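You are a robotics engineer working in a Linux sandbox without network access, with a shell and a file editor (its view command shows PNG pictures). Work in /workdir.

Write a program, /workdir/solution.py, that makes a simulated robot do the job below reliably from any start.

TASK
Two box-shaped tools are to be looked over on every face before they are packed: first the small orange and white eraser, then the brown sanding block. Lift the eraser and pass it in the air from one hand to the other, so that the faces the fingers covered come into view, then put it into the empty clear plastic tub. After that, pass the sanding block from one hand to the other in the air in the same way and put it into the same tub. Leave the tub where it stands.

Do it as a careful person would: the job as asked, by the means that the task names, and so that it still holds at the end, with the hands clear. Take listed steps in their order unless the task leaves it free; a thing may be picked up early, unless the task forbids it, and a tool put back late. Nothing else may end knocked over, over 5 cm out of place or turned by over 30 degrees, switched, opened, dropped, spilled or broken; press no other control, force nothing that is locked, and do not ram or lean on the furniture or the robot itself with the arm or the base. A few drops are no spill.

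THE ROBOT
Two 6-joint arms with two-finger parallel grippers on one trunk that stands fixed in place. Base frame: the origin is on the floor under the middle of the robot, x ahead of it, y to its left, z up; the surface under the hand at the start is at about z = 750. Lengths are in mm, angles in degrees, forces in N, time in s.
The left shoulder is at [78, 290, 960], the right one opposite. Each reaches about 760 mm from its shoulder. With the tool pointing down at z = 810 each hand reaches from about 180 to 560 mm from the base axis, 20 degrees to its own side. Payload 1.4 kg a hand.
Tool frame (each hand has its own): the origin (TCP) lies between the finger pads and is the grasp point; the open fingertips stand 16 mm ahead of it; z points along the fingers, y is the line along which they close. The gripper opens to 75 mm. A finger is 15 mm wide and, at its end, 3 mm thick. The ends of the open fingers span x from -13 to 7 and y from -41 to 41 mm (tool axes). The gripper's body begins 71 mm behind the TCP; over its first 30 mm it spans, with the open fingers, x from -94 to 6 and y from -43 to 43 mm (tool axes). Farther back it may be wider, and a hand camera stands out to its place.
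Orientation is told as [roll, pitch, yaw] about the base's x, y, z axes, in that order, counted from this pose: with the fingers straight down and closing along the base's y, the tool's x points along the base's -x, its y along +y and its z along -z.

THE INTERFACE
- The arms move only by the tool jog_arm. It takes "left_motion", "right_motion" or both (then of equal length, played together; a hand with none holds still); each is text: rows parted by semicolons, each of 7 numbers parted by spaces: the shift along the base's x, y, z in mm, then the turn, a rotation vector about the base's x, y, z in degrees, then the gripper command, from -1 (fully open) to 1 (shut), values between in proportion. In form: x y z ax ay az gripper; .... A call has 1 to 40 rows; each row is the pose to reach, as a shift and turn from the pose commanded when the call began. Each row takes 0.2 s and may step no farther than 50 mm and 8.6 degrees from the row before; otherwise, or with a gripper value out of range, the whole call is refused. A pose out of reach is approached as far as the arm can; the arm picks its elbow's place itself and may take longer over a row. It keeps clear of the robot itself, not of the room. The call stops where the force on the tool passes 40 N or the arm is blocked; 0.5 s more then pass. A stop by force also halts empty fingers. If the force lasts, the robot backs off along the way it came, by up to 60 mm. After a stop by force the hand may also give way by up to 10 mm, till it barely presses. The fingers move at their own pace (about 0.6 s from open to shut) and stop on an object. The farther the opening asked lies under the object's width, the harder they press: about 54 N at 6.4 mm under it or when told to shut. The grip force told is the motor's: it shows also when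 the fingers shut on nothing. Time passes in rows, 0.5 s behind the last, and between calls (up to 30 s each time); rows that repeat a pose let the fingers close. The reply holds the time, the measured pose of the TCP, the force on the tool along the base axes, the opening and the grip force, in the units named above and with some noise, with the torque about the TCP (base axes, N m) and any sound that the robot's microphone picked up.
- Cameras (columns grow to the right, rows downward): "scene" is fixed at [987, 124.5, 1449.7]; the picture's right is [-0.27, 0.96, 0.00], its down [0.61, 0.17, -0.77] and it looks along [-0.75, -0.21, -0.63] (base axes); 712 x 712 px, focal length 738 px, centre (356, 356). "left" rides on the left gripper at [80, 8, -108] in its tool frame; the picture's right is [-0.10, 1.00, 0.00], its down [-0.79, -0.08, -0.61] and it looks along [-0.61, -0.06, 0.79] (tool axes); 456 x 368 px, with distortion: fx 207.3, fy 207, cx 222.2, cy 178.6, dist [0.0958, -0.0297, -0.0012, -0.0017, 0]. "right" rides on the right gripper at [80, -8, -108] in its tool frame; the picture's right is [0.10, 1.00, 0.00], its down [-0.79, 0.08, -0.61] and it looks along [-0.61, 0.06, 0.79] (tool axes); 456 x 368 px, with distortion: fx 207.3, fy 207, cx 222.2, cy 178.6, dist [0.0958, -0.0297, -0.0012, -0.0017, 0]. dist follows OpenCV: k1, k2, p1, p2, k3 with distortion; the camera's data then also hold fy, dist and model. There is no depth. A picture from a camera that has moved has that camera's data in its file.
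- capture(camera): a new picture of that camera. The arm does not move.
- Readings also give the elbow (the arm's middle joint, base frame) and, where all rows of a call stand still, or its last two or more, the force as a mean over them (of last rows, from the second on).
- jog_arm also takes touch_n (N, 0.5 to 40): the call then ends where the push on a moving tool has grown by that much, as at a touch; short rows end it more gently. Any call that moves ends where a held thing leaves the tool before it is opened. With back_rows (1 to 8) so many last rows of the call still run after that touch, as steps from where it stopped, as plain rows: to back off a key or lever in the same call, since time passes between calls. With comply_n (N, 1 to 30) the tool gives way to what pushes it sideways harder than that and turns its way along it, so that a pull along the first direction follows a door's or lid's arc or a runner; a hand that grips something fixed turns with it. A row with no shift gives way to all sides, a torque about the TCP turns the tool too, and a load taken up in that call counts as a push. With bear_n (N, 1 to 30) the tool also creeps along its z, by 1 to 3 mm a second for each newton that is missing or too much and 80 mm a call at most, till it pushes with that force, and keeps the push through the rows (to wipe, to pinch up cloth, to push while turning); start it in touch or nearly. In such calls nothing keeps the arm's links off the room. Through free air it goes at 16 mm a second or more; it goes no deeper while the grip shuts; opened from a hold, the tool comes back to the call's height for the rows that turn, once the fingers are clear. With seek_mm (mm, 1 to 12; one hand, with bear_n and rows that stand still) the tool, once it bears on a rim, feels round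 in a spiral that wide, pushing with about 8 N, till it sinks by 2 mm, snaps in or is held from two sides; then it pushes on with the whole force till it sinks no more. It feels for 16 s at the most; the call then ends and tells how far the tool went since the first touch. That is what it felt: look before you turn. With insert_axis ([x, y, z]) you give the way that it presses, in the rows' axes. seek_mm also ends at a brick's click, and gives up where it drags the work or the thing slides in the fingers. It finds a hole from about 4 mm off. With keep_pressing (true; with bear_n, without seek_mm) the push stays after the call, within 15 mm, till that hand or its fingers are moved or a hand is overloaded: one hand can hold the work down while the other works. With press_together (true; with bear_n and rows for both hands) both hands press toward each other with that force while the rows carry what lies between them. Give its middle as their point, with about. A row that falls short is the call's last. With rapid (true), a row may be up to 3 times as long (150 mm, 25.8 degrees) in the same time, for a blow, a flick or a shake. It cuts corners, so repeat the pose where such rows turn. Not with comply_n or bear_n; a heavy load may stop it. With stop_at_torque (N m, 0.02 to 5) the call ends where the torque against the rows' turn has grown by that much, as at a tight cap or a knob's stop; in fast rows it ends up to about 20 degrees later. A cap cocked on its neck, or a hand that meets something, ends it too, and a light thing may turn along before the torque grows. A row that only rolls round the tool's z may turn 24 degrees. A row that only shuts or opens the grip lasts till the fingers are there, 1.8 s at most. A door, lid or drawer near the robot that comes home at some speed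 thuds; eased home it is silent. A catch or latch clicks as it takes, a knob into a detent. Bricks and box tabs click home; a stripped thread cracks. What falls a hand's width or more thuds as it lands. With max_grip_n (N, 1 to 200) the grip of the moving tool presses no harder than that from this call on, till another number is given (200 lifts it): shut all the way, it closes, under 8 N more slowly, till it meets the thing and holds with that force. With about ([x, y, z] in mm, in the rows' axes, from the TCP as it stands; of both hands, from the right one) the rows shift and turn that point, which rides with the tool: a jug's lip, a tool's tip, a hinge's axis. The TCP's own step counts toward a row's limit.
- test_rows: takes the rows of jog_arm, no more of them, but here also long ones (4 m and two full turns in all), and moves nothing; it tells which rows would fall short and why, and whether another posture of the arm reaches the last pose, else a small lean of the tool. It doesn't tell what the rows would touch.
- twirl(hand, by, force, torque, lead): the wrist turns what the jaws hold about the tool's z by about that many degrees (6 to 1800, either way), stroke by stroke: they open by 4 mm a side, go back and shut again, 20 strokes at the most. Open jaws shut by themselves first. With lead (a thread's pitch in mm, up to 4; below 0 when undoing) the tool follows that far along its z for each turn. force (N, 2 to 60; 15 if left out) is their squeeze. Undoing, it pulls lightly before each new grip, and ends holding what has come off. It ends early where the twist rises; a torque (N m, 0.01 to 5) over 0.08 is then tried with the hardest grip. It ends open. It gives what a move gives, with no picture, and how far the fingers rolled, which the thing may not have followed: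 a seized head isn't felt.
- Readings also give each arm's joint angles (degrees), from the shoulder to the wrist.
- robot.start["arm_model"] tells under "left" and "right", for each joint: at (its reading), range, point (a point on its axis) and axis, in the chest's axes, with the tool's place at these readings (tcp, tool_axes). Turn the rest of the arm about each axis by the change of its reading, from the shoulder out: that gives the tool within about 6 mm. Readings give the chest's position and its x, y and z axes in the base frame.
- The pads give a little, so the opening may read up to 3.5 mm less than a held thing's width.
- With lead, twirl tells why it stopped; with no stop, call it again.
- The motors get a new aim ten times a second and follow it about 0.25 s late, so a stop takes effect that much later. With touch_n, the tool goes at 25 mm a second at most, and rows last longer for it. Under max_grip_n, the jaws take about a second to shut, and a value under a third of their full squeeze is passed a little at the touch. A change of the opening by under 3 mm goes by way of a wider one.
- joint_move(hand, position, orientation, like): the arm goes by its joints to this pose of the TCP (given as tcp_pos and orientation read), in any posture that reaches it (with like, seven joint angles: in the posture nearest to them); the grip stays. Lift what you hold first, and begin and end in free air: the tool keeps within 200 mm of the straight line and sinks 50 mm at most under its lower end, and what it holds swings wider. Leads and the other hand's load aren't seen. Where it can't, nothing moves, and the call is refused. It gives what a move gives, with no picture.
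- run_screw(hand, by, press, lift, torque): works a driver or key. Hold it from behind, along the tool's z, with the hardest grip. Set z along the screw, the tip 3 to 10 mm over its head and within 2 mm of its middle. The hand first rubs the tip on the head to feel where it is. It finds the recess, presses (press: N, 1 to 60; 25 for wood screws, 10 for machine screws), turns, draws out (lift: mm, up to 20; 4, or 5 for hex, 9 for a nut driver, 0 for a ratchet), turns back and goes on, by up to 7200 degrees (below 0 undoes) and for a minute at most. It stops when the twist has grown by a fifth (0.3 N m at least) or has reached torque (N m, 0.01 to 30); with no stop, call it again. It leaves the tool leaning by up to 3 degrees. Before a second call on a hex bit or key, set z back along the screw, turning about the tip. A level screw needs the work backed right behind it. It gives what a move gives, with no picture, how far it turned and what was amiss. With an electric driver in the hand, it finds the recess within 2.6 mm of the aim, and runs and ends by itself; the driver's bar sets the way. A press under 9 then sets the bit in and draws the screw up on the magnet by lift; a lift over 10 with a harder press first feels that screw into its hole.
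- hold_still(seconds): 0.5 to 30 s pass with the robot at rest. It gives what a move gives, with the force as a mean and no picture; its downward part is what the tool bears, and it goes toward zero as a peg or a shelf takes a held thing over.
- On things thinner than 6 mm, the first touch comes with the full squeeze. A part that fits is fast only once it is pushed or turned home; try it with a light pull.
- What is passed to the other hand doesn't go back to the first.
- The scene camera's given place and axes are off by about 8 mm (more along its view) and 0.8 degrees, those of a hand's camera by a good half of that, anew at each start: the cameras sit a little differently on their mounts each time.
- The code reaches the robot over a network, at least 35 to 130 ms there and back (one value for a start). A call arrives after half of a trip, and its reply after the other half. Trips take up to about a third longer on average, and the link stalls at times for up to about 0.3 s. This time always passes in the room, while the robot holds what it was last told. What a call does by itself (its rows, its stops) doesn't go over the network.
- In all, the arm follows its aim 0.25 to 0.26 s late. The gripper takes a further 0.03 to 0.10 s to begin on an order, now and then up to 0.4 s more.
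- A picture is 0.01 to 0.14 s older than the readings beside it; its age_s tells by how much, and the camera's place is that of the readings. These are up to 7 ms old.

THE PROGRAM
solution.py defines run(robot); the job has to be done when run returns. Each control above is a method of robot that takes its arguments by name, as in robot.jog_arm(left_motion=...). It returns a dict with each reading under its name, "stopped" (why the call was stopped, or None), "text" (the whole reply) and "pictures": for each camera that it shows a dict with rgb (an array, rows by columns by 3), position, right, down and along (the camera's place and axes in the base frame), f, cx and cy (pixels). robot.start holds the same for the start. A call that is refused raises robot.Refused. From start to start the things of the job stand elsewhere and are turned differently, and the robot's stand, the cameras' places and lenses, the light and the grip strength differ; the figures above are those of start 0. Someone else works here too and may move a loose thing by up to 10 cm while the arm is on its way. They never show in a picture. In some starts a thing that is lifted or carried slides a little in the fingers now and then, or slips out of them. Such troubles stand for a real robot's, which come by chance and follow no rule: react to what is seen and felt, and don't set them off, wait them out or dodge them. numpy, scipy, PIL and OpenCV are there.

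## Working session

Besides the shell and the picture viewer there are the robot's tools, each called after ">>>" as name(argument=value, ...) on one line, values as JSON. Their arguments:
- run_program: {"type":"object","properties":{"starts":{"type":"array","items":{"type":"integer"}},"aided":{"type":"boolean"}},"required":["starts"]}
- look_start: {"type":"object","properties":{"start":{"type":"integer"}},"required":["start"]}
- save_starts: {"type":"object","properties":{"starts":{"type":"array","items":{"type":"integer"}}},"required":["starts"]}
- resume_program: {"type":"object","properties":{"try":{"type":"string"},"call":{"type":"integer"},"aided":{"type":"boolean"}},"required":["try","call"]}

Start 0 reads:
t: 0.0
left_tcp_pos: [300.3, 143.7, 1011.8]
left_orientation: [-0.5, -0.1, -0.1]
left_force: [-0.4, -0.1, -0.1]
left_wrist_torque: [0.0, 0.01, -0.05]
left_opening: 75.1
left_gripper_force: 0.0
left_joint angles: [28.6, 11.6, 0.0, 84.5, 83.6, 89.6, 28.5]
left_elbow: [124.1, 266.4, 1220.0]
right_tcp_pos: [265.4, -456.3, 1009.2]
right_orientation: [-0.6, 0.2, -0.2]
right_force: [-0.3, -0.1, -0.4]
right_wrist_torque: [-0.01, 0.03, 0.0]
right_opening: 75.0
right_gripper_force: 0.1
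right_joint angles: [-31.8, 5.0, 0.0, 92.8, 82.1, 90.6, -31.6]
right_elbow: [95.6, -322.4, 1222.7]
chest position: [0.1, 0.1, 959.9]
chest axes: [[1.0, 0.0004, 0.0], [-0.0004, 1.0, 0.0], [0.0, 0.0, 1.0]]
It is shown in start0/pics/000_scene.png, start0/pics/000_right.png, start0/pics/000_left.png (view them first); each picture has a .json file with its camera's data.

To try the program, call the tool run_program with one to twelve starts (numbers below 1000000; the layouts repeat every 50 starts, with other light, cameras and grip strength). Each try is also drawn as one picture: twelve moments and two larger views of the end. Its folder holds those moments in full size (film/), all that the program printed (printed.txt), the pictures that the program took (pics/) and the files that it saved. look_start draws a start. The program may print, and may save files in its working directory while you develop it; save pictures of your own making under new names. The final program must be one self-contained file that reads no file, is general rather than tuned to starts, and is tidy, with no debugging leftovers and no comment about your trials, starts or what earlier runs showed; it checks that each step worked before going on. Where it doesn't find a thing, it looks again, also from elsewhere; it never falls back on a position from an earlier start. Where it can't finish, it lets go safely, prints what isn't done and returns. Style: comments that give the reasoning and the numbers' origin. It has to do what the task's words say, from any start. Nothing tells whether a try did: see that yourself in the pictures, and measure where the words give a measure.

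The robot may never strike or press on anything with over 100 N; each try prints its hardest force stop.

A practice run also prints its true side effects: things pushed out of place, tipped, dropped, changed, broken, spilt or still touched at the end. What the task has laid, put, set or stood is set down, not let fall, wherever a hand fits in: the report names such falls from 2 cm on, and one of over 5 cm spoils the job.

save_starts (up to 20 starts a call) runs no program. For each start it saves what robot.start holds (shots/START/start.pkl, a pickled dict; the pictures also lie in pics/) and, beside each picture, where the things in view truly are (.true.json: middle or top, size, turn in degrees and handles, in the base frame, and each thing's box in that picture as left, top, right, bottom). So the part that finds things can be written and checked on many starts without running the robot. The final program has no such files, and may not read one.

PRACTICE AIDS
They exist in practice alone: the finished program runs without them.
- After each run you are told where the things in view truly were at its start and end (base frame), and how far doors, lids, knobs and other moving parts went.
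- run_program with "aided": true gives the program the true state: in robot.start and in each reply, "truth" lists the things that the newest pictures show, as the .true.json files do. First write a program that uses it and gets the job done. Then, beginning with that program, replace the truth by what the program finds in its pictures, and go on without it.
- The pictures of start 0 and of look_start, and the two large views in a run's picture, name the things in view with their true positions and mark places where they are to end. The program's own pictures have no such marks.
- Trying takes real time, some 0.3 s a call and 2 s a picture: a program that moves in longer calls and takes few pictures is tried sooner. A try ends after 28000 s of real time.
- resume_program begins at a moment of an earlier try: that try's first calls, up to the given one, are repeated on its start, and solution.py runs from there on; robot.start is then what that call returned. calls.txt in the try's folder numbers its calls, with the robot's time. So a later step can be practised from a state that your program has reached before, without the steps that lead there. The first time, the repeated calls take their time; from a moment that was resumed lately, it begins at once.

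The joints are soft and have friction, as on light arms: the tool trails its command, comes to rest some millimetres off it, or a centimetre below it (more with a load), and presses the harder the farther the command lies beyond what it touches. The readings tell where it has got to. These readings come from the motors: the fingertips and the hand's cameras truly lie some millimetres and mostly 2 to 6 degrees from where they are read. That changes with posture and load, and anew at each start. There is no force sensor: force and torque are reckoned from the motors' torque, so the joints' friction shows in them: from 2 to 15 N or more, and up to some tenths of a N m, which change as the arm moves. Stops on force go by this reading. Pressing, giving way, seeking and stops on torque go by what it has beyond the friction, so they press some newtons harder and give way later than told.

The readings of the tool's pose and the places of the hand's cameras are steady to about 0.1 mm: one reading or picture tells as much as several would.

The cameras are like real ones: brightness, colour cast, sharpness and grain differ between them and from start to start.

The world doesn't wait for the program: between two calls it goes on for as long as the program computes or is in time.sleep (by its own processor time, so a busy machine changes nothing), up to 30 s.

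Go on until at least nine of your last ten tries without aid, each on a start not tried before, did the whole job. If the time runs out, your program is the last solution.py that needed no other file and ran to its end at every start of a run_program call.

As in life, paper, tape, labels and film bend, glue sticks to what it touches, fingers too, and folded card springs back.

```bash
cd /workdir; ls -laR . | head -50; cat start0/pics/*.json; nproc; free -g; python3 -c "import cv2, scipy, numpy, sys; print(cv2.__version__, scipy.__version__, numpy.__version__, sys.version)"
```

```text
.:
total 16
drwxr-xr-x  4 agent agent 4096 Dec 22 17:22 .
drwxr-xr-x 22 root  root  4096 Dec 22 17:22 ..
drwxr-xr-x  2 agent agent 4096 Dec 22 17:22 pics
drwxr-xr-x  3 agent agent 4096 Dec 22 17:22 start0

./pics:
total 8
drwxr-xr-x 2 agent agent 4096 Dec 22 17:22 .
drwxr-xr-x 4 agent agent 4096 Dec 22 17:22 ..

./start0:
total 12
drwxr-xr-x 3 agent agent 4096 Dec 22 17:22 .
drwxr-xr-x 4 agent agent 4096 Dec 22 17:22 ..
drwxr-xr-x 2 agent agent 4096 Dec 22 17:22 pics

./start0/pics:
total 1032
drwxr-xr-x 2 agent agent   4096 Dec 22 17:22 .
drwxr-xr-x 3 agent agent   4096 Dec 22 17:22 ..
-rw-r--r-- 1 agent agent    277 Jan  1  1970 000_left.json
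-rw-r--r-- 1 agent agent 205333 Jan  1  1970 000_left.png
-rw-r--r-- 1 agent agent    278 Jan  1  1970 000_right.json
-rw-r--r-- 1 agent agent 198439 Jan  1  1970 000_right.png
-rw-r--r-- 1 agent agent    195 Jan  1  1970 000_scene.json
-rw-r--r-- 1 agent agent 624051 Jan  1  1970 000_scene.png
{"position": [219.8, 152.9, 1119.3], "right": [0.1002, 0.9949, -0.0075], "down": [0.7858, -0.0744, 0.614], "along": [0.6103, -0.0674, -0.7893], "f": 207.3, "cx": 222.2, "cy": 178.6, "fy": 207.0, "dist": [0.0958, -0.0297, -0.0012, -0.0017, 0], "model": "radial", "age_s": 0.031}{"position": [186.2, -462.6, 1117.3], "right": [-0.0939, 0.9955, -0.0101], "down": [0.7889, 0.0806, 0.6093], "along": [0.6075, 0.0492, -0.7929], "f": 207.3, "cx": 222.2, "cy": 178.6, "fy": 207.0, "dist": [0.0958, -0.0297, -0.0012, -0.0017, 0], "model": "radial", "age_s": 0.026}{"position": [987.0, 124.5, 1449.7], "right": [-0.2709, 0.9626, 0.0], "down": [0.6095, 0.1715, -0.774], "along": [-0.7451, -0.2097, -0.6332], "f": 737.6, "cx": 356.0, "cy": 356.0, "age_s": 0.046}2
               total        used        free      shared  buff/cache   available
Mem:               3           0           3           0           0           3
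Swap:              0           0           0
4.12.0 1.16.1 2.3.5 3.13.15 (main, Aug  5 2026, 12:25:43) [GCC 15.3.0]
```

View /workdir/start0/pics/000_scene.png

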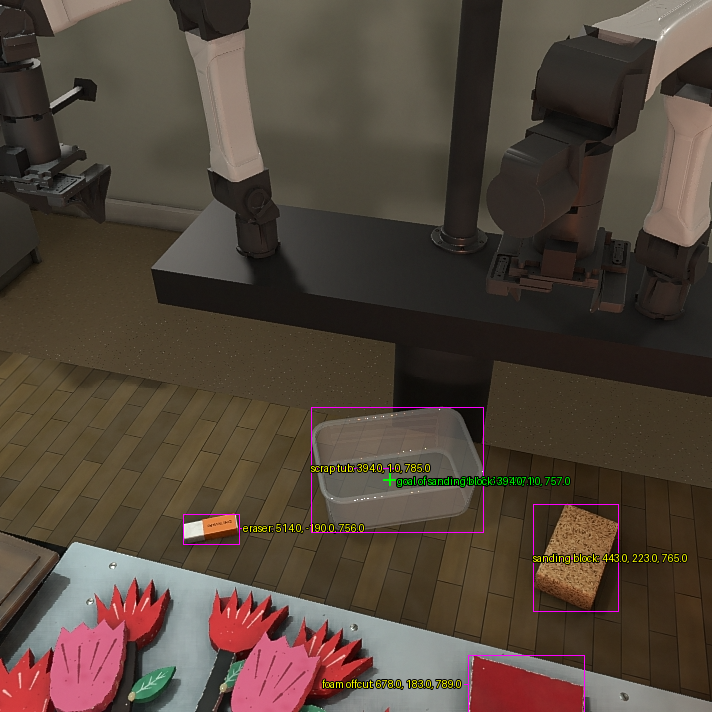

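View /workdir/start0/pics/000_left.png

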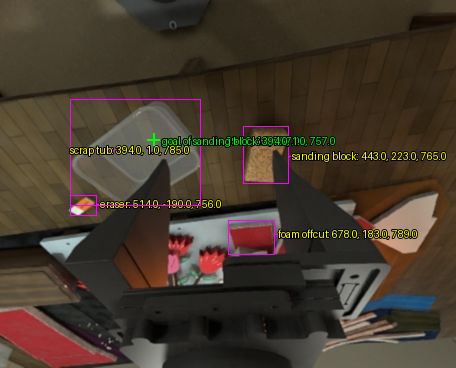

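View /workdir/start0/pics/000_right.png

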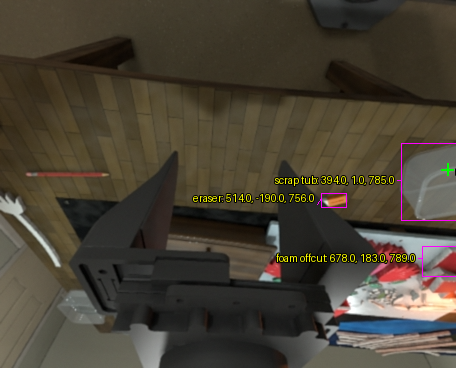

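>>> save_starts(starts=[0,1,2,3,4,5,6,7,8,9,10,11,12,13,14,15,16,17,18,19])

```text
shots/0: start.pkl, pics/000_scene.true.json, pics/000_right.true.json, pics/000_left.true.json
shots/1: start.pkl, pics/000_scene.true.json, pics/000_right.true.json, pics/000_left.true.json
shots/2: start.pkl, pics/000_scene.true.json, pics/000_right.true.json, pics/000_left.true.json
shots/3: start.pkl, pics/000_scene.true.json, pics/000_right.true.json, pics/000_left.true.json
shots/4: start.pkl, pics/000_scene.true.json, pics/000_right.true.json, pics/000_left.true.json
shots/5: start.pkl, pics/000_scene.true.json, pics/000_right.true.json, pics/000_left.true.json
shots/6: start.pkl, pics/000_scene.true.json, pics/000_right.true.json, pics/000_left.true.json
shots/7: start.pkl, pics/000_scene.true.json, pics/000_right.true.json, pics/000_left.true.json
shots/8: start.pkl, pics/000_scene.true.json, pics/000_right.true.json, pics/000_left.true.json
shots/9: start.pkl, pics/000_scene.true.json, pics/000_right.true.json, pics/000_left.true.json
shots/10: start.pkl, pics/000_scene.true.json, pics/000_right.true.json, pics/000_left.true.json
shots/11: start.pkl, pics/000_scene.true.json, pics/000_right.true.json, pics/000_left.true.json
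shots/12: start.pkl, pics/000_scene.true.json, pics/000_right.true.json, pics/000_left.true.json
shots/13: start.pkl, pics/000_scene.true.json, pics/000_right.true.json, pics/000_left.true.json
shots/14: start.pkl, pics/000_scene.true.json, pics/000_right.true.json, pics/000_left.true.json
shots/15: start.pkl, pics/000_scene.true.json, pics/000_right.true.json, pics/000_left.true.json
shots/16: start.pkl, pics/000_scene.true.json, pics/000_right.true.json, pics/000_left.true.json
shots/17: start.pkl, pics/000_scene.true.json, pics/000_right.true.json, pics/000_left.true.json
shots/18: start.pkl, pics/000_scene.true.json, pics/000_right.true.json, pics/000_left.true.json
shots/19: start.pkl, pics/000_scene.true.json, pics/000_right.true.json, pics/000_left.true.json
```

```bash
cd /workdir; ls shots/0 shots/0/pics; cat shots/0/pics/*.true.json; python3 -c "
import pickle, pprint
d=pickle.load(open('shots/0/start.pkl','rb'))
for k,v in d.items():
    if k=='pictures':
        for c,p in v.items():
            print(c,{a:(b if a!='rgb' else b.shape) for a,b in p.items()})
    else: print(k, ':', v)
"
```

```text
shots/0:
pics
start.pkl

shots/0/pics:
000_left.json
000_left.png
000_left.true.json
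000_right.json
000_right.png
000_right.true.json
000_scene.json
000_scene.png
000_scene.true.json
{"time_s": 0.0, "things": [{"name": "eraser", "centre": [514.0, -190.0, 756.0], "size": [62.0, 22.0, 12.0], "yaw": -60.0, "tilt": 0, "foot_top_z": [750.0, 762.0], "box": [70, 195, 96, 215]}, {"name": "scrap tub", "centre": [394.0, 1.0, 785.0], "size": [190.0, 130.0, 70.0], "yaw": -64.0, "tilt": 0, "foot_top_z": [750.0, 820.0], "box": [70, 99, 200, 205]}, {"name": "sanding block", "centre": [443.0, 223.0, 765.0], "size": [110.0, 62.0, 30.0], "yaw": -13.0, "tilt": 0, "foot_top_z": [750.0, 780.0], "box": [243, 126, 288, 183]}, {"name": "foam offcut", "centre": [678.0, 183.0, 789.0], "size": [142.0, 103.0, 15.0], "yaw": 3.0, "tilt": 0, "foot_top_z": [782.0, 797.0], "box": [228, 220, 274, 254]}]}{"time_s": 0.0, "things": [{"name": "eraser", "centre": [514.0, -190.0, 756.0], "size": [62.0, 22.0, 12.0], "yaw": -60.0, "tilt": 0, "foot_top_z": [750.0, 762.0], "box": [321, 193, 346, 207]}, {"name": "scrap tub", "centre": [394.0, 1.0, 785.0], "size": [190.0, 130.0, 70.0], "yaw": -64.0, "tilt": 0, "foot_top_z": [750.0, 820.0], "box": [401, 143, 459, 220]}, {"name": "sanding block", "centre": [443.0, 223.0, 765.0], "size": [110.0, 62.0, 30.0], "yaw": -13.0, "tilt": 0, "foot_top_z": [750.0, 780.0]}, {"name": "foam offcut", "centre": [678.0, 183.0, 789.0], "size": [142.0, 103.0, 15.0], "yaw": 3.0, "tilt": 0, "foot_top_z": [782.0, 797.0], "box": [422, 246, 459, 276]}]}{"time_s": 0.0, "things": [{"name": "eraser", "centre": [514.0, -190.0, 756.0], "size": [62.0, 22.0, 12.0], "yaw": -60.0, "tilt": 0, "foot_top_z": [750.0, 762.0], "box": [183, 514, 239, 544]}, {"name": "scrap tub", "centre": [394.0, 1.0, 785.0], "size": [190.0, 130.0, 70.0], "yaw": -64.0, "tilt": 0, "foot_top_z": [750.0, 820.0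], "box": [311, 407, 483, 532]}, {"name": "sanding block", "centre": [443.0, 223.0, 765.0], "size": [110.0, 62.0, 30.0], "yaw": -13.0, "tilt": 0, "foot_top_z": [750.0, 780.0], "box": [533, 504, 618, 611]}, {"name": "foam offcut", "centre": [678.0, 183.0, 789.0], "size": [142.0, 103.0, 15.0], "yaw": 3.0, "tilt": 0, "foot_top_z": [782.0, 797.0], "box": [468, 655, 584, 712]}]}stopped : None
text : t: 0.0
left_tcp_pos: [300.3, 143.7, 1011.8]
left_orientation: [-0.5, -0.1, -0.1]
left_force: [-0.4, -0.1, -0.1]
left_wrist_torque: [0.0, 0.01, -0.05]
left_opening: 75.1
left_gripper_force: 0.0
left_joint angles: [28.6, 11.6, 0.0, 84.5, 83.6, 89.6, 28.5]
left_elbow: [124.1, 266.4, 1220.0]
right_tcp_pos: [265.4, -456.3, 1009.2]
right_orientation: [-0.6, 0.2, -0.2]
right_force: [-0.3, -0.1, -0.4]
right_wrist_torque: [-0.01, 0.03, 0.0]
right_opening: 75.0
right_gripper_force: 0.1
right_joint angles: [-31.8, 5.0, 0.0, 92.8, 82.1, 90.6, -31.6]
right_elbow: [95.6, -322.4, 1222.7]
chest position: [0.1, 0.1, 959.9]
chest axes: [[1.0, 0.0004, 0.0], [-0.0004, 1.0, 0.0], [0.0, 0.0, 1.0]]
t : 0.0
left_tcp_pos : [300.3, 143.7, 1011.8]
left_orientation : [-0.5, -0.1, -0.1]
left_force : [-0.4, -0.1, -0.1]
left_wrist_torque : [0.0, 0.01, -0.05]
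left_opening : 75.1
left_gripper_force : 0.0
left_joint angles : [28.6, 11.6, 0.0, 84.5, 83.6, 89.6, 28.5]
left_elbow : [124.1, 266.4, 1220.0]
right_tcp_pos : [265.4, -456.3, 1009.2]
right_orientation : [-0.6, 0.2, -0.2]
right_force : [-0.3, -0.1, -0.4]
right_wrist_torque : [-0.01, 0.03, 0.0]
right_opening : 75.0
right_gripper_force : 0.1
right_joint angles : [-31.8, 5.0, 0.0, 92.8, 82.1, 90.6, -31.6]
right_elbow : [95.6, -322.4, 1222.7]
chest position : [0.1, 0.1, 959.9]
chest axes : [[1.0, 0.0004, 0.0], [-0.0004, 1.0, 0.0], [0.0, 0.0, 1.0]]
scene {'position': array([ 987. ,  124.5, 1449.7]), 'right': array([-0.2709,  0.9626,  0.    ]), 'down': array([ 0.6095,  0.1715, -0.774 ]), 'along': array([-0.7451, -0.2097, -0.6332]), 'f': 737.6, 'cx': 356.0, 'cy': 356.0, 'age_s': 0.046, 'rgb': (712, 712, 3)}
right {'position': array([ 186.2, -462.6, 1117.3]), 'right': array([-0.0939,  0.9955, -0.0101]), 'down': array([0.7889, 0.0806, 0.6093]), 'along': array([ 0.6075,  0.0492, -0.7929]), 'f': 207.3, 'cx': 222.2, 'cy': 178.6, 'fy': 207.0, 'dist': array([ 0.0958, -0.0297, -0.0012, -0.0017,  0.    ]), 'model': 'radial', 'age_s': 0.026, 'rgb': (368, 456, 3)}
left {'position': array([ 219.8,  152.9, 1119.3]), 'right': array([ 0.1002,  0.9949, -0.0075]), 'down': array([ 0.7858, -0.0744,  0.614 ]), 'along': array([ 0.6103, -0.0674, -0.7893]), 'f': 207.3, 'cx': 222.2, 'cy': 178.6, 'fy': 207.0, 'dist': array([ 0.0958, -0.0297, -0.0012, -0.0017,  0.    ]), 'model': 'radial', 'age_s': 0.031, 'rgb': (368, 456, 3)}
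arm_model : {'left': {'at': [28.63, 11.65, 0.0, 84.47, 83.62, 89.62, 28.52], 'range': [[-148.0, 173.0], [-88.0, 118.0], [0.0, 0.0], [2.0, 175.0], [-88.0, 88.0], [2.0, 178.0], [-118.0, 118.0]], 'point': [[60.0, 300.0, -40.9], [77.5, 290.4, 0.0], [77.5, 290.4, 0.0], [124.3, 264.9, 258.6], [343.7, 145.0, 292.1], [378.7, 126.0, 218.3], [344.1, 144.6, 182.8]], 'axis': [[0.0, 0.0, -1.0], [0.4792, 0.8777, 0.0], [0.0, 0.0, 0.0], [0.4792, 0.8777, 0.0], [0.4792, 0.8777, 0.0], [0.8777, -0.4792, 0.0047], [-0.001, 0.0081, 1.0]], 'slides': [False, False, False, False, False, False, False], 'tcp': [300.2, 143.7, 51.8], 'tool_axes': [[-1.0, 0.002, -0.001], [0.002, 1.0, -0.0081], [0.001, -0.0081, -1.0]]}, 'right': {'at': [-31.78, 4.96, 0.0, 92.79, 82.06, 90.62, -31.6], 'range': [[-148.0, 173.0], [-88.0, 118.0], [0.0, 0.0], [2.0, 175.0], [-88.0, 88.0], [2.0, 178.0], [-118.0, 118.0]], 'point': [[60.0, -300.0, -40.9], [77.0, -310.5, 0.0], [77.0, -310.5, 0.0], [96.4, -322.5, 263.0], [309.7, -454.6, 289.4], [343.5, -475.6, 215.5], [309.8, -455.2, 180.1]], 'axis': [[0.0, 0.0, 1.0], [0.5266, 0.8501, 0.0], [0.0, 0.0, 0.0], [0.5266, 0.8501, 0.0], [0.5266, 0.8501, 0.0], [-0.8501, 0.5266, -0.0032], [-0.003, -0.0109, -0.9999]], 'slides': [False, False, False, False, False, False, False], 'tcp': [265.4, -456.5, 49.2], 'tool_axes': [[-1.0, 0.003, 0.003], [0.003, 0.9999, -0.0109], [-0.003, -0.0109, -0.9999]]}}
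```

>>> save_starts(starts=[20,21,22,23,24,25,26,27,28,29,30,31,32,33,34,35,36,37,38,39])

```text
shots/20: start.pkl, pics/000_scene.true.json, pics/000_right.true.json, pics/000_left.true.json
shots/21: start.pkl, pics/000_scene.true.json, pics/000_right.true.json, pics/000_left.true.json
shots/22: start.pkl, pics/000_scene.true.json, pics/000_right.true.json, pics/000_left.true.json
shots/23: start.pkl, pics/000_scene.true.json, pics/000_right.true.json, pics/000_left.true.json
shots/24: start.pkl, pics/000_scene.true.json, pics/000_right.true.json, pics/000_left.true.json
shots/25: start.pkl, pics/000_scene.true.json, pics/000_right.true.json, pics/000_left.true.json
shots/26: start.pkl, pics/000_scene.true.json, pics/000_right.true.json, pics/000_left.true.json
shots/27: start.pkl, pics/000_scene.true.json, pics/000_right.true.json, pics/000_left.true.json
shots/28: start.pkl, pics/000_scene.true.json, pics/000_right.true.json, pics/000_left.true.json
shots/29: start.pkl, pics/000_scene.true.json, pics/000_right.true.json, pics/000_left.true.json
shots/30: start.pkl, pics/000_scene.true.json, pics/000_right.true.json, pics/000_left.true.json
shots/31: start.pkl, pics/000_scene.true.json, pics/000_right.true.json, pics/000_left.true.json
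shots/32: start.pkl, pics/000_scene.true.json, pics/000_right.true.json, pics/000_left.true.json
shots/33: start.pkl, pics/000_scene.true.json, pics/000_right.true.json, pics/000_left.true.json
shots/34: start.pkl, pics/000_scene.true.json, pics/000_right.true.json, pics/000_left.true.json
shots/35: start.pkl, pics/000_scene.true.json, pics/000_right.true.json, pics/000_left.true.json
shots/36: start.pkl, pics/000_scene.true.json, pics/000_right.true.json, pics/000_left.true.json
shots/37: start.pkl, pics/000_scene.true.json, pics/000_right.true.json, pics/000_left.true.json
shots/38: start.pkl, pics/000_scene.true.json, pics/000_right.true.json, pics/000_left.true.json
shots/39: start.pkl, pics/000_scene.true.json, pics/000_right.true.json, pics/000_left.true.json
```

```bash
cd /workdir; mkdir -p dev; cat > dev/summ.py <<'E'
import pickle, json, numpy as np, cv2, sys
for s in range(40):
    d=pickle.load(open(f'shots/{s}/start.pkl','rb'))
    t=json.load(open(f'shots/{s}/pics/000_scene.true.json'))['things']
    p=d['pictures']['scene']
    print(s,'L',d['left_tcp_pos'],'R',d['right_tcp_pos'],'chest',d['chest position'],'cam',p['position'],p['f'],p['rgb'].shape)
    for x in t: print('    ',x['name'],x['centre'],x['size'],x['yaw'],x['tilt'],x['foot_top_z'],x.get('box'))
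for k in range(0,40,6):
    ims=[]
    for s in range(k,k+6):
        if s<40:
            im=cv2.imread(f'shots/{s}/pics/000_scene.png'); im=cv2.resize(im,(640,640)); cv2.putText(im,str(s),(10,30),0,1,(0,255,0),2)
        else: im=np.zeros((640,640,3),np.uint8)
        ims.append(im)
    cv2.imwrite(f'dev/m{k}.jpg',np.vstack([np.hstack(ims[:3]),np.hstack(ims[3:])]))
E
python3 dev/summ.py
```

```text
0 L [300.3, 143.7, 1011.8] R [265.4, -456.3, 1009.2] chest [0.1, 0.1, 959.9] cam [ 987.   124.5 1449.7] 737.6 (712, 712, 3)
     eraser [514.0, -190.0, 756.0] [62.0, 22.0, 12.0] -60.0 0 [750.0, 762.0] [183, 514, 239, 544]
     scrap tub [394.0, 1.0, 785.0] [190.0, 130.0, 70.0] -64.0 0 [750.0, 820.0] [311, 407, 483, 532]
     sanding block [443.0, 223.0, 765.0] [110.0, 62.0, 30.0] -13.0 0 [750.0, 780.0] [533, 504, 618, 611]
     foam offcut [678.0, 183.0, 789.0] [142.0, 103.0, 15.0] 3.0 0 [782.0, 797.0] [468, 655, 584, 712]
1 L [298.6, 148.1, 1011.7] R [276.8, -442.5, 1008.9] chest [-0.1, -0.1, 960.2] cam [ 538.9 -547.  1630.7] 975.5 (712, 712, 3)
     eraser [403.0, -166.0, 756.0] [62.0, 22.0, 12.0] 142.0 0 [750.0, 762.0] [372, 578, 422, 644]
     scrap tub [426.0, 9.0, 785.0] [190.0, 130.0, 70.0] 178.0 0 [750.0, 820.0] [386, 374, 594, 549]
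     sanding block [411.0, 276.0, 765.0] [110.0, 62.0, 30.0] -1.0 0 [750.0, 780.0] [499, 264, 603, 340]
     foam offcut [679.0, 251.0, 819.0] [79.0, 58.0, 16.0] 96.0 13 [802.0, 836.0] None
     foam offcut [678.0, 133.0, 789.0] [142.0, 103.0, 15.0] 3.0 0 [782.0, 797.0] [679, 399, 712, 488]
2 L [303.8, 131.6, 1011.1] R [256.1, -466.5, 1009.0] chest [-0.0, 0.0, 959.9] cam [1062.2  -73.1 1533.9] 782.0 (712, 712, 3)
     eraser [445.0, -271.0, 756.0] [62.0, 22.0, 12.0] 143.0 0 [750.0, 762.0] [111, 482, 158, 529]
     scrap tub [475.0, -34.0, 785.0] [190.0, 130.0, 70.0] 75.0 0 [750.0, 820.0] [240, 425, 410, 549]
     sanding block [547.0, 263.0, 765.0] [110.0, 62.0, 30.0] -150.0 0 [750.0, 780.0] [530, 473, 638, 570]
3 L [288.4, 168.0, 1010.8] R [267.1, -461.3, 1010.1] chest [-0.1, 0.1, 960.0] cam [1065.6 -102.6 1554.2] 628.2 (712, 712, 3)
     eraser [583.0, -227.0, 756.0] [62.0, 22.0, 12.0] 159.0 0 [750.0, 762.0] [231, 500, 262, 543]
     scrap tub [462.0, -34.0, 785.0] [190.0, 130.0, 70.0] -142.0 0 [750.0, 820.0] [308, 370, 442, 496]
     sanding block [491.0, 292.0, 765.0] [110.0, 62.0, 30.0] 85.0 0 [750.0, 780.0] [542, 422, 625, 465]
4 L [261.7, 81.7, 1011.6] R [259.6, -462.9, 1009.5] chest [-0.2, 0.2, 960.0] cam [1028.6 -169.3 1551.4] 703.5 (712, 712, 3)
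     eraser [466.0, -195.0, 756.0] [62.0, 22.0, 12.0] -94.0 0 [750.0, 762.0] [279, 439, 326, 458]
     scrap tub [566.0, -18.0, 785.0] [190.0, 130.0, 70.0] 2.0 0 [750.0, 820.0] [387, 409, 519, 568]
     sanding block [457.0, 200.0, 765.0] [110.0, 62.0, 30.0] 117.0 0 [750.0, 780.0] [540, 378, 633, 452]
5 L [253.7, 97.9, 1011.8] R [242.2, -485.3, 1009.0] chest [0.0, -0.0, 960.0] cam [1096.5  633.6 1524.7] 978.1 (712, 712, 3)
     eraser [460.0, -291.0, 756.0] [62.0, 22.0, 12.0] 122.0 0 [750.0, 762.0] [148, 382, 197, 402]
     scrap tub [490.0, -33.0, 785.0] [190.0, 130.0, 70.0] 12.0 0 [750.0, 820.0] [201, 392, 368, 544]
     sanding block [507.0, 150.0, 765.0] [110.0, 62.0, 30.0] 78.0 0 [750.0, 780.0] [345, 514, 452, 614]
6 L [255.5, 100.5, 1011.7] R [255.6, -473.5, 1010.0] chest [-0.0, 0.2, 960.1] cam [ 950.9  124.6 1512.8] 834.1 (712, 712, 3)
     eraser [547.0, -214.0, 756.0] [62.0, 22.0, 12.0] 44.0 0 [750.0, 762.0] [96, 547, 137, 605]
     scrap tub [449.0, -70.0, 785.0] [190.0, 130.0, 70.0] 96.0 0 [750.0, 820.0] [176, 437, 375, 584]
     sanding block [377.0, 220.0, 765.0] [110.0, 62.0, 30.0] -14.0 0 [750.0, 780.0] [514, 475, 605, 586]
7 L [323.7, 265.5, 1011.3] R [293.6, -416.2, 1009.1] chest [0.0, 0.2, 960.1] cam [1098.  -211.8 1398.4] 660.8 (712, 712, 3)
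     eraser [477.0, -78.0, 756.0] [62.0, 22.0, 12.0] 2.0 0 [750.0, 762.0] [342, 474, 369, 514]
     scrap tub [490.0, 84.0, 785.0] [190.0, 130.0, 70.0] 64.0 0 [750.0, 820.0] [401, 410, 551, 523]
     sanding block [408.0, 300.0, 765.0] [110.0, 62.0, 30.0] 132.0 0 [750.0, 780.0] [553, 389, 620, 453]
     foam offcut [729.0, 301.0, 819.0] [79.0, 58.0, 16.0] 96.0 13 [802.0, 836.0] [696, 545, 712, 573]
8 L [258.8, 83.8, 1011.5] R [258.3, -464.5, 1009.9] chest [0.1, -0.0, 960.1] cam [ 535.2  447.6 1592.6] 836.5 (712, 712, 3)
     eraser [533.0, -241.0, 756.0] [62.0, 22.0, 12.0] 108.0 0 [750.0, 762.0] [166, 231, 207, 275]
     scrap tub [400.0, -4.0, 785.0] [190.0, 130.0, 70.0] -100.0 0 [750.0, 820.0] [279, 274, 420, 453]
     sanding block [525.0, 216.0, 765.0] [110.0, 62.0, 30.0] 150.0 0 [750.0, 780.0] [235, 553, 360, 644]
9 L [285.1, 173.3, 1011.2] R [277.1, -443.0, 1007.4] chest [-0.0, -0.0, 960.0] cam [ 879.2  222.5 1653.2] 855.6 (712, 712, 3)
     eraser [421.0, -198.0, 756.0] [62.0, 22.0, 12.0] 145.0 0 [750.0, 762.0] [128, 400, 181, 441]
     scrap tub [409.0, -2.0, 785.0] [190.0, 130.0, 70.0] -117.0 0 [750.0, 820.0] [217, 354, 395, 525]
     sanding block [523.0, 329.0, 765.0] [110.0, 62.0, 30.0] 144.0 0 [750.0, 780.0] [509, 568, 630, 683]
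10 L [300.5, 148.0, 1011.4] R [270.1, -456.8, 1009.1] chest [-0.1, 0.0, 960.1] cam [1128.5  130.8 1463.8] 676.3 (712, 712, 3)
     eraser [460.0, -233.0, 756.0] [62.0, 22.0, 12.0] -178.0 0 [750.0, 762.0] [172, 425, 200, 460]
     scrap tub [547.0, -27.0, 785.0] [190.0, 130.0, 70.0] -111.0 0 [750.0, 820.0] [226, 423, 391, 560]
     sanding block [523.0, 321.0, 765.0] [110.0, 62.0, 30.0] -12.0 0 [750.0, 780.0] [545, 480, 609, 569]
11 L [258.5, 91.5, 1011.1] R [246.8, -481.4, 1009.8] chest [0.1, 0.1, 960.1] cam [1185.4 -158.1 1407.1] 661.0 (712, 712, 3)
     eraser [564.0, -348.0, 756.0] [62.0, 22.0, 12.0] 91.0 0 [750.0, 762.0] [116, 515, 167, 537]
     scrap tub [502.0, -32.0, 785.0] [190.0, 130.0, 70.0] -54.0 0 [750.0, 820.0] [301, 398, 449, 524]
     sanding block [579.0, 228.0, 765.0] [110.0, 62.0, 30.0] 52.0 0 [750.0, 780.0] [523, 462, 617, 533]
12 L [303.5, 140.4, 1012.4] R [303.5, -138.1, 1011.9] chest [0.1, 0.0, 959.9] cam [1359.2 -151.3 1574.6] 978.1 (712, 712, 3)
     eraser [430.0, -215.0, 756.0] [62.0, 22.0, 12.0] -64.0 0 [750.0, 762.0] [149, 460, 201, 494]
     scrap tub [540.0, 29.0, 785.0] [190.0, 130.0, 70.0] 173.0 0 [750.0, 820.0] [327, 421, 449, 567]
     sanding block [454.0, 273.0, 765.0] [110.0, 62.0, 30.0] 92.0 0 [750.0, 780.0] [507, 411, 605, 468]
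13 L [255.2, 94.6, 1012.0] R [267.0, -455.0, 1008.9] chest [0.1, 0.0, 960.0] cam [1126.3 -130.1 1374.6] 644.6 (712, 712, 3)
     eraser [429.0, -230.0, 756.0] [62.0, 22.0, 12.0] -19.0 0 [750.0, 762.0] [216, 467, 248, 504]
     scrap tub [465.0, 19.0, 785.0] [190.0, 130.0, 70.0] -67.0 0 [750.0, 820.0] [336, 414, 494, 538]
     sanding block [493.0, 255.0, 765.0] [110.0, 62.0, 30.0] -56.0 0 [750.0, 780.0] [543, 454, 630, 527]
14 L [252.9, 99.5, 1011.7] R [253.8, -469.5, 1031.5] chest [0.0, 0.0, 960.1] cam [ 914.9  245.3 1469.7] 803.0 (712, 712, 3)
     eraser [573.0, -208.0, 756.0] [62.0, 22.0, 12.0] 12.0 0 [750.0, 762.0] [113, 446, 159, 500]
     scrap tub [451.0, -26.0, 785.0] [190.0, 130.0, 70.0] -123.0 0 [750.0, 820.0] [253, 349, 433, 535]
     sanding block [483.0, 171.0, 765.0] [110.0, 62.0, 30.0] -1.0 0 [750.0, 780.0] [446, 495, 551, 620]
15 L [302.9, 137.0, 1011.8] R [274.2, -452.3, 1010.4] chest [-0.1, 0.0, 960.1] cam [1031.2  150.9 1429.2] 660.3 (712, 712, 3)
     eraser [487.0, -257.0, 756.0] [62.0, 22.0, 12.0] -140.0 0 [750.0, 762.0] [147, 459, 174, 498]
     scrap tub [367.0, 34.0, 785.0] [190.0, 130.0, 70.0] -28.0 0 [750.0, 820.0] [312, 374, 457, 504]
     sanding block [447.0, 302.0, 765.0] [110.0, 62.0, 30.0] 159.0 0 [750.0, 780.0] [541, 484, 622, 576]
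     foam offcut [678.0, 133.0, 789.0] [142.0, 103.0, 15.0] 2.0 0 [782.0, 797.0] [373, 586, 476, 712]
     foam offcut [679.0, 251.0, 819.0] [79.0, 58.0, 16.0] 96.0 13 [802.0, 836.0] [504, 636, 586, 700]
16 L [321.9, 230.9, 1011.1] R [284.5, -429.6, 1008.0] chest [0.0, 0.2, 959.9] cam [ 846.2 -172.2 1643. ] 768.5 (712, 712, 3)
     eraser [393.0, -196.0, 756.0] [62.0, 22.0, 12.0] -152.0 0 [750.0, 762.0] [187, 509, 234, 553]
     scrap tub [397.0, 38.0, 785.0] [190.0, 130.0, 70.0] 71.0 0 [750.0, 820.0] [308, 398, 466, 511]
     sanding block [410.0, 342.0, 765.0] [110.0, 62.0, 30.0] 167.0 0 [750.0, 780.0] [554, 359, 628, 439]
     foam offcut [679.0, 301.0, 819.0] [79.0, 58.0, 16.0] 96.0 13 [802.0, 836.0] [659, 530, 712, 599]
     foam offcut [678.0, 183.0, 789.0] [142.0, 103.0, 15.0] 3.0 0 [782.0, 797.0] [532, 546, 677, 656]
     foam offcut [704.0, 279.0, 810.0] [160.0, 97.0, 14.0] 144.0 13 [782.0, 838.0] [650, 551, 712, 665]
     foam offcut [722.0, 179.0, 823.0] [76.0, 73.0, 16.0] 94.0 0 [815.0, 831.0] [583, 596, 675, 689]
17 L [275.5, 188.3, 1010.5] R [279.4, -439.2, 1008.5] chest [0.0, 0.3, 959.8] cam [ 643.5  497.8 1584.3] 771.2 (712, 712, 3)
     eraser [405.0, -273.0, 756.0] [62.0, 22.0, 12.0] 158.0 0 [750.0, 762.0] [160, 280, 205, 303]
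     scrap tub [482.0, 134.0, 785.0] [190.0, 130.0, 70.0] 1.0 0 [750.0, 820.0] [193, 426, 383, 603]
     sanding block [465.0, 294.0, 765.0] [110.0, 62.0, 30.0] -125.0 0 [750.0, 780.0] [358, 572, 423, 684]
18 L [303.1, 141.3, 1011.5] R [252.3, -476.6, 1009.4] chest [-0.0, -0.1, 959.8] cam [1021.8   64.4 1471.1] 662.4 (712, 712, 3)
     eraser [363.0, -291.0, 756.0] [62.0, 22.0, 12.0] -154.0 0 [750.0, 762.0] [186, 418, 206, 453]
     scrap tub [400.0, -48.0, 785.0] [190.0, 130.0, 70.0] 93.0 0 [750.0, 820.0] [276, 405, 420, 507]
     sanding block [470.0, 260.0, 765.0] [110.0, 62.0, 30.0] -80.0 0 [750.0, 780.0] [530, 509, 631, 563]
     foam offcut [679.0, 201.0, 819.0] [79.0, 58.0, 16.0] 96.0 13 [802.0, 836.0] [509, 634, 588, 695]
     foam offcut [678.0, 83.0, 789.0] [142.0, 103.0, 15.0] 3.0 0 [782.0, 797.0] [385, 593, 482, 712]
19 L [302.6, 138.3, 1011.9] R [264.3, -457.8, 1008.8] chest [0.0, 0.1, 960.0] cam [1017.5  122.2 1431.5] 755.5 (712, 712, 3)
     eraser [446.0, -194.0, 756.0] [62.0, 22.0, 12.0] -106.0 0 [750.0, 762.0] [206, 472, 258, 509]
     scrap tub [415.0, -4.0, 785.0] [190.0, 130.0, 70.0] -167.0 0 [750.0, 820.0] [333, 406, 457, 564]
     sanding block [463.0, 222.0, 765.0] [110.0, 62.0, 30.0] 88.0 0 [750.0, 780.0] [537, 528, 652, 614]
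20 L [255.4, 94.7, 1011.6] R [236.4, -489.7, 1009.3] chest [-0.0, 0.1, 959.9] cam [1036.5 -378.5 1452.3] 645.9 (712, 712, 3)
     eraser [424.0, -310.0, 756.0] [62.0, 22.0, 12.0] 165.0 0 [750.0, 762.0] [251, 453, 269, 491]
     scrap tub [514.0, -98.0, 785.0] [190.0, 130.0, 70.0] 36.0 0 [750.0, 820.0] [349, 399, 508, 532]
     sanding block [482.0, 195.0, 765.0] [110.0, 62.0, 30.0] 29.0 0 [750.0, 780.0] [548, 381, 635, 445]
21 L [256.0, 96.1, 1010.9] R [255.5, -475.1, 1010.2] chest [-0.2, 0.0, 959.9] cam [ 938.9  368.  1458.7] 648.0 (712, 712, 3)
     eraser [552.0, -356.0, 756.0] [62.0, 22.0, 12.0] 137.0 0 [750.0, 762.0] [99, 376, 143, 395]
     scrap tub [513.0, 29.0, 785.0] [190.0, 130.0, 70.0] -32.0 0 [750.0, 820.0] [252, 407, 417, 539]
     sanding block [446.0, 247.0, 765.0] [110.0, 62.0, 30.0] -159.0 0 [750.0, 780.0] [476, 486, 538, 582]
22 L [257.5, 90.8, 1030.4] R [248.7, -480.2, 1010.4] chest [0.0, 0.1, 960.0] cam [1077.3 -319.5 1358.2] 651.2 (712, 712, 3)
     eraser [561.0, -278.0, 756.0] [62.0, 22.0, 12.0] 90.0 0 [750.0, 762.0] [249, 545, 306, 576]
     scrap tub [423.0, -45.0, 785.0] [190.0, 130.0, 70.0] 19.0 0 [750.0, 820.0] [358, 367, 510, 498]
     sanding block [461.0, 200.0, 765.0] [110.0, 62.0, 30.0] 169.0 0 [750.0, 780.0] [565, 398, 641, 463]
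23 L [261.3, 80.0, 1011.8] R [251.1, -476.5, 1009.8] chest [0.0, 0.0, 959.9] cam [ 848.1  -48.6 1651.3] 946.6 (712, 712, 3)
     eraser [531.0, -234.0, 756.0] [62.0, 22.0, 12.0] -43.0 0 [750.0, 762.0] [109, 561, 173, 626]
     scrap tub [479.0, -68.0, 785.0] [190.0, 130.0, 70.0] -130.0 0 [750.0, 820.0] [201, 413, 427, 623]
     sanding block [374.0, 207.0, 765.0] [110.0, 62.0, 30.0] 48.0 0 [750.0, 780.0] [516, 369, 640, 478]
24 L [294.5, 261.8, 1011.2] R [295.0, -407.5, 1008.4] chest [0.1, 0.0, 960.1] cam [1232.3 -591.5 1560.1] 892.6 (712, 712, 3)
     eraser [469.0, -136.0, 756.0] [62.0, 22.0, 12.0] -95.0 0 [750.0, 762.0] [329, 510, 378, 540]
     scrap tub [388.0, 88.0, 785.0] [190.0, 130.0, 70.0] -18.0 0 [750.0, 820.0] [399, 367, 517, 481]
     sanding block [439.0, 380.0, 765.0] [110.0, 62.0, 30.0] -130.0 0 [750.0, 780.0] [585, 372, 661, 413]
     foam offcut [679.0, 301.0, 819.0] [79.0, 58.0, 16.0] 96.0 13 [802.0, 836.0] [683, 444, 712, 478]
     foam offcut [678.0, 183.0, 789.0] [142.0, 103.0, 15.0] 2.0 0 [782.0, 797.0] [581, 466, 667, 543]
25 L [278.0, 184.5, 1011.6] R [283.0, -434.7, 1009.3] chest [0.2, 0.1, 960.0] cam [1053.6   43.  1651.7] 910.2 (712, 712, 3)
     eraser [530.0, -163.0, 756.0] [62.0, 22.0, 12.0] 168.0 0 [750.0, 762.0] [123, 469, 158, 524]
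     scrap tub [583.0, 46.0, 785.0] [190.0, 130.0, 70.0] 120.0 0 [750.0, 820.0] [227, 419, 430, 602]
     sanding block [528.0, 335.0, 765.0] [110.0, 62.0, 30.0] 39.0 0 [750.0, 780.0] [528, 410, 641, 513]
26 L [291.3, 165.2, 1011.4] R [272.8, -448.5, 1010.0] chest [0.2, 0.0, 960.1] cam [ 549.2 -624.2 1582.8] 978.1 (712, 712, 3)
     eraser [503.0, -145.0, 756.0] [62.0, 22.0, 12.0] 149.0 0 [750.0, 762.0] [419, 557, 482, 618]
     scrap tub [484.0, 2.0, 785.0] [190.0, 130.0, 70.0] -81.0 0 [750.0, 820.0] [395, 350, 532, 536]
     sanding block [491.0, 241.0, 765.0] [110.0, 62.0, 30.0] 161.0 0 [750.0, 780.0] [456, 264, 563, 344]
27 L [286.9, 170.9, 1011.9] R [268.1, -453.3, 1007.5] chest [0.1, -0.3, 960.0] cam [ 868.6  168.9 1601.8] 804.7 (712, 712, 3)
     eraser [507.0, -201.0, 756.0] [62.0, 22.0, 12.0] 92.0 0 [750.0, 762.0] [123, 483, 180, 515]
     scrap tub [383.0, -32.0, 785.0] [190.0, 130.0, 70.0] -102.0 0 [750.0, 820.0] [229, 355, 410, 509]
     sanding block [456.0, 287.0, 765.0] [110.0, 62.0, 30.0] 159.0 0 [750.0, 780.0] [528, 511, 630, 628]
     foam offcut [678.0, 183.0, 789.0] [142.0, 103.0, 15.0] 3.0 0 [782.0, 797.0] [394, 655, 507, 712]
28 L [280.4, 183.3, 1010.5] R [287.1, -427.4, 1009.6] chest [0.1, -0.0, 960.0] cam [1133.4  109.9 1387. ] 659.2 (712, 712, 3)
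     eraser [553.0, -154.0, 757.0] [62.0, 22.0, 12.0] 161.0 2 [750.0, 764.0] [192, 497, 232, 526]
     scrap tub [397.0, 66.0, 785.0] [190.0, 130.0, 70.0] -59.0 0 [750.0, 820.0] [319, 384, 470, 494]
     sanding block [464.0, 330.0, 765.0] [110.0, 62.0, 30.0] -48.0 0 [750.0, 780.0] [541, 466, 635, 541]
29 L [256.3, 96.7, 1011.2] R [252.5, -476.9, 1009.6] chest [0.0, 0.2, 960.2] cam [1811.2  -57.3 1753.8] 978.1 (712, 712, 3)
     eraser [553.0, -321.0, 756.0] [62.0, 22.0, 12.0] -37.0 0 [750.0, 762.0] [192, 474, 228, 502]
     scrap tub [477.0, -7.0, 785.0] [190.0, 130.0, 70.0] -30.0 0 [750.0, 820.0] [345, 397, 457, 498]
     sanding block [523.0, 223.0, 765.0] [110.0, 62.0, 30.0] -97.0 0 [750.0, 780.0] [507, 455, 577, 496]
30 L [283.5, 178.4, 1010.8] R [268.4, -43.4, 1012.1] chest [0.1, -0.2, 959.8] cam [1160.9  356.7 1660.4] 978.1 (712, 712, 3)
     eraser [358.0, -115.0, 756.0] [62.0, 22.0, 12.0] 165.0 0 [750.0, 762.0] [169, 426, 212, 465]
     scrap tub [430.0, 88.0, 785.0] [190.0, 130.0, 70.0] -157.0 0 [750.0, 820.0] [260, 427, 379, 583]
     sanding block [422.0, 280.0, 765.0] [110.0, 62.0, 30.0] -82.0 0 [750.0, 780.0] [426, 517, 526, 584]
31 L [301.4, 139.8, 1011.6] R [264.9, -463.4, 1009.4] chest [0.2, 0.3, 960.1] cam [1384.  -194.  1632.3] 809.9 (712, 712, 3)
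     eraser [460.0, -286.0, 756.0] [62.0, 22.0, 12.0] 75.0 0 [750.0, 762.0] [191, 504, 234, 522]
     scrap tub [387.0, -54.0, 785.0] [190.0, 130.0, 70.0] 146.0 0 [750.0, 820.0] [296, 397, 410, 508]
     sanding block [480.0, 348.0, 765.0] [110.0, 62.0, 30.0] 170.0 0 [750.0, 780.0] [584, 444, 642, 502]
     foam offcut [679.0, 251.0, 819.0] [79.0, 58.0, 16.0] 96.0 13 [802.0, 836.0] [575, 528, 638, 567]
     foam offcut [678.0, 133.0, 789.0] [142.0, 103.0, 15.0] 2.0 0 [782.0, 797.0] [471, 530, 577, 606]
32 L [305.0, 137.6, 1011.5] R [257.5, -465.8, 1009.5] chest [-0.0, 0.0, 959.9] cam [ 904.3  275.7 1476.2] 959.4 (712, 712, 3)
     eraser [425.0, -194.0, 756.0] [62.0, 22.0, 12.0] 125.0 0 [750.0, 762.0] [118, 394, 182, 422]
     scrap tub [509.0, -19.0, 785.0] [190.0, 130.0, 70.0] -35.0 0 [750.0, 820.0] [125, 413, 371, 618]
     sanding block [460.0, 180.0, 765.0] [110.0, 62.0, 30.0] 20.0 0 [750.0, 780.0] [437, 514, 519, 647]
33 L [288.4, 166.6, 1011.1] R [265.4, -462.7, 1009.1] chest [-0.2, 0.0, 959.8] cam [ 482.4 -649.6 1602. ] 744.2 (712, 712, 3)
     eraser [524.0, -329.0, 756.0] [62.0, 22.0, 12.0] 104.0 0 [750.0, 762.0] [444, 597, 471, 656]
     scrap tub [486.0, 56.0, 785.0] [190.0, 130.0, 70.0] -95.0 0 [750.0, 820.0] [408, 277, 522, 412]
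     sanding block [492.0, 288.0, 765.0] [110.0, 62.0, 30.0] 27.0 0 [750.0, 780.0] [444, 224, 522, 272]
34 L [293.5, 156.2, 1011.7] R [263.1, -458.6, 1009.2] chest [0.0, -0.1, 959.8] cam [1409.6   -5.1 1590.9] 889.0 (712, 712, 3)
     eraser [389.0, -241.0, 756.0] [62.0, 22.0, 12.0] -96.0 0 [750.0, 762.0] [195, 452, 239, 470]
     scrap tub [394.0, -47.0, 785.0] [190.0, 130.0, 70.0] 101.0 0 [750.0, 820.0] [279, 399, 419, 496]
     sanding block [515.0, 301.0, 765.0] [110.0, 62.0, 30.0] 175.0 0 [750.0, 780.0] [574, 484, 634, 557]
35 L [264.8, 63.7, 1013.0] R [314.2, -238.1, 1011.6] chest [0.1, -0.1, 960.1] cam [ 544.2  506.8 1451.5] 876.9 (712, 712, 3)
     eraser [510.0, -288.0, 756.0] [62.0, 22.0, 12.0] 115.0 0 [750.0, 762.0] [104, 315, 151, 355]
     scrap tub [458.0, -66.0, 785.0] [190.0, 130.0, 70.0] 5.0 0 [750.0, 820.0] [107, 353, 325, 528]
     sanding block [424.0, 110.0, 765.0] [110.0, 62.0, 30.0] 26.0 0 [750.0, 780.0] [244, 522, 379, 658]
36 L [293.8, 160.8, 1011.2] R [263.4, -465.4, 1009.3] chest [0.0, 0.0, 960.0] cam [1089.2  -45.9 1392. ] 641.0 (712, 712, 3)
     eraser [530.0, -215.0, 756.0] [62.0, 22.0, 12.0] -94.0 0 [750.0, 762.0] [207, 528, 259, 550]
     scrap tub [367.0, -61.0, 785.0] [190.0, 130.0, 70.0] -6.0 0 [750.0, 820.0] [302, 383, 404, 501]
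     sanding block [424.0, 270.0, 765.0] [110.0, 62.0, 30.0] -51.0 0 [750.0, 780.0] [547, 448, 633, 518]
     foam offcut [679.0, 201.0, 819.0] [79.0, 58.0, 16.0] 96.0 13 [802.0, 836.0] [561, 589, 645, 643]
     foam offcut [678.0, 83.0, 789.0] [142.0, 103.0, 15.0] 3.0 0 [782.0, 797.0] [431, 571, 551, 687]
37 L [256.9, 97.9, 1010.5] R [242.4, -487.1, 1008.7] chest [-0.0, 0.1, 960.2] cam [ 139.9 -560.3 1623.8] 707.5 (712, 712, 3)
     eraser [638.0, -321.0, 756.0] [62.0, 22.0, 12.0] -134.0 0 [750.0, 762.0] [556, 397, 575, 440]
     scrap tub [476.0, -42.0, 785.0] [190.0, 130.0, 70.0] -118.0 0 [750.0, 820.0] [309, 257, 409, 386]
     sanding block [479.0, 166.0, 765.0] [110.0, 62.0, 30.0] -178.0 0 [750.0, 780.0] [250, 213, 327, 275]
38 L [292.6, 162.5, 1011.5] R [267.9, -452.9, 1008.2] chest [-0.2, 0.0, 960.1] cam [ 531.3 -721.7 1490.6] 978.1 (712, 712, 3)
     eraser [505.0, -166.0, 756.0] [62.0, 22.0, 12.0] -107.0 0 [750.0, 762.0] [458, 558, 510, 621]
     scrap tub [421.0, -8.0, 785.0] [190.0, 130.0, 70.0] 27.0 0 [750.0, 820.0] [332, 357, 537, 502]
     sanding block [467.0, 229.0, 765.0] [110.0, 62.0, 30.0] -56.0 0 [750.0, 780.0] [466, 280, 553, 359]
39 L [304.7, 133.4, 1012.1] R [266.5, -453.8, 1008.6] chest [0.3, -0.1, 960.1] cam [1031.9  171.6 1401.3] 758.3 (712, 712, 3)
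     eraser [420.0, -234.0, 756.0] [62.0, 22.0, 12.0] 50.0 0 [750.0, 762.0] [165, 443, 202, 483]
     scrap tub [424.0, 33.0, 785.0] [190.0, 130.0, 70.0] 69.0 0 [750.0, 820.0] [299, 412, 489, 571]
     sanding block [441.0, 244.0, 765.0] [110.0, 62.0, 30.0] 93.0 0 [750.0, 780.0] [525, 517, 638, 594]
```

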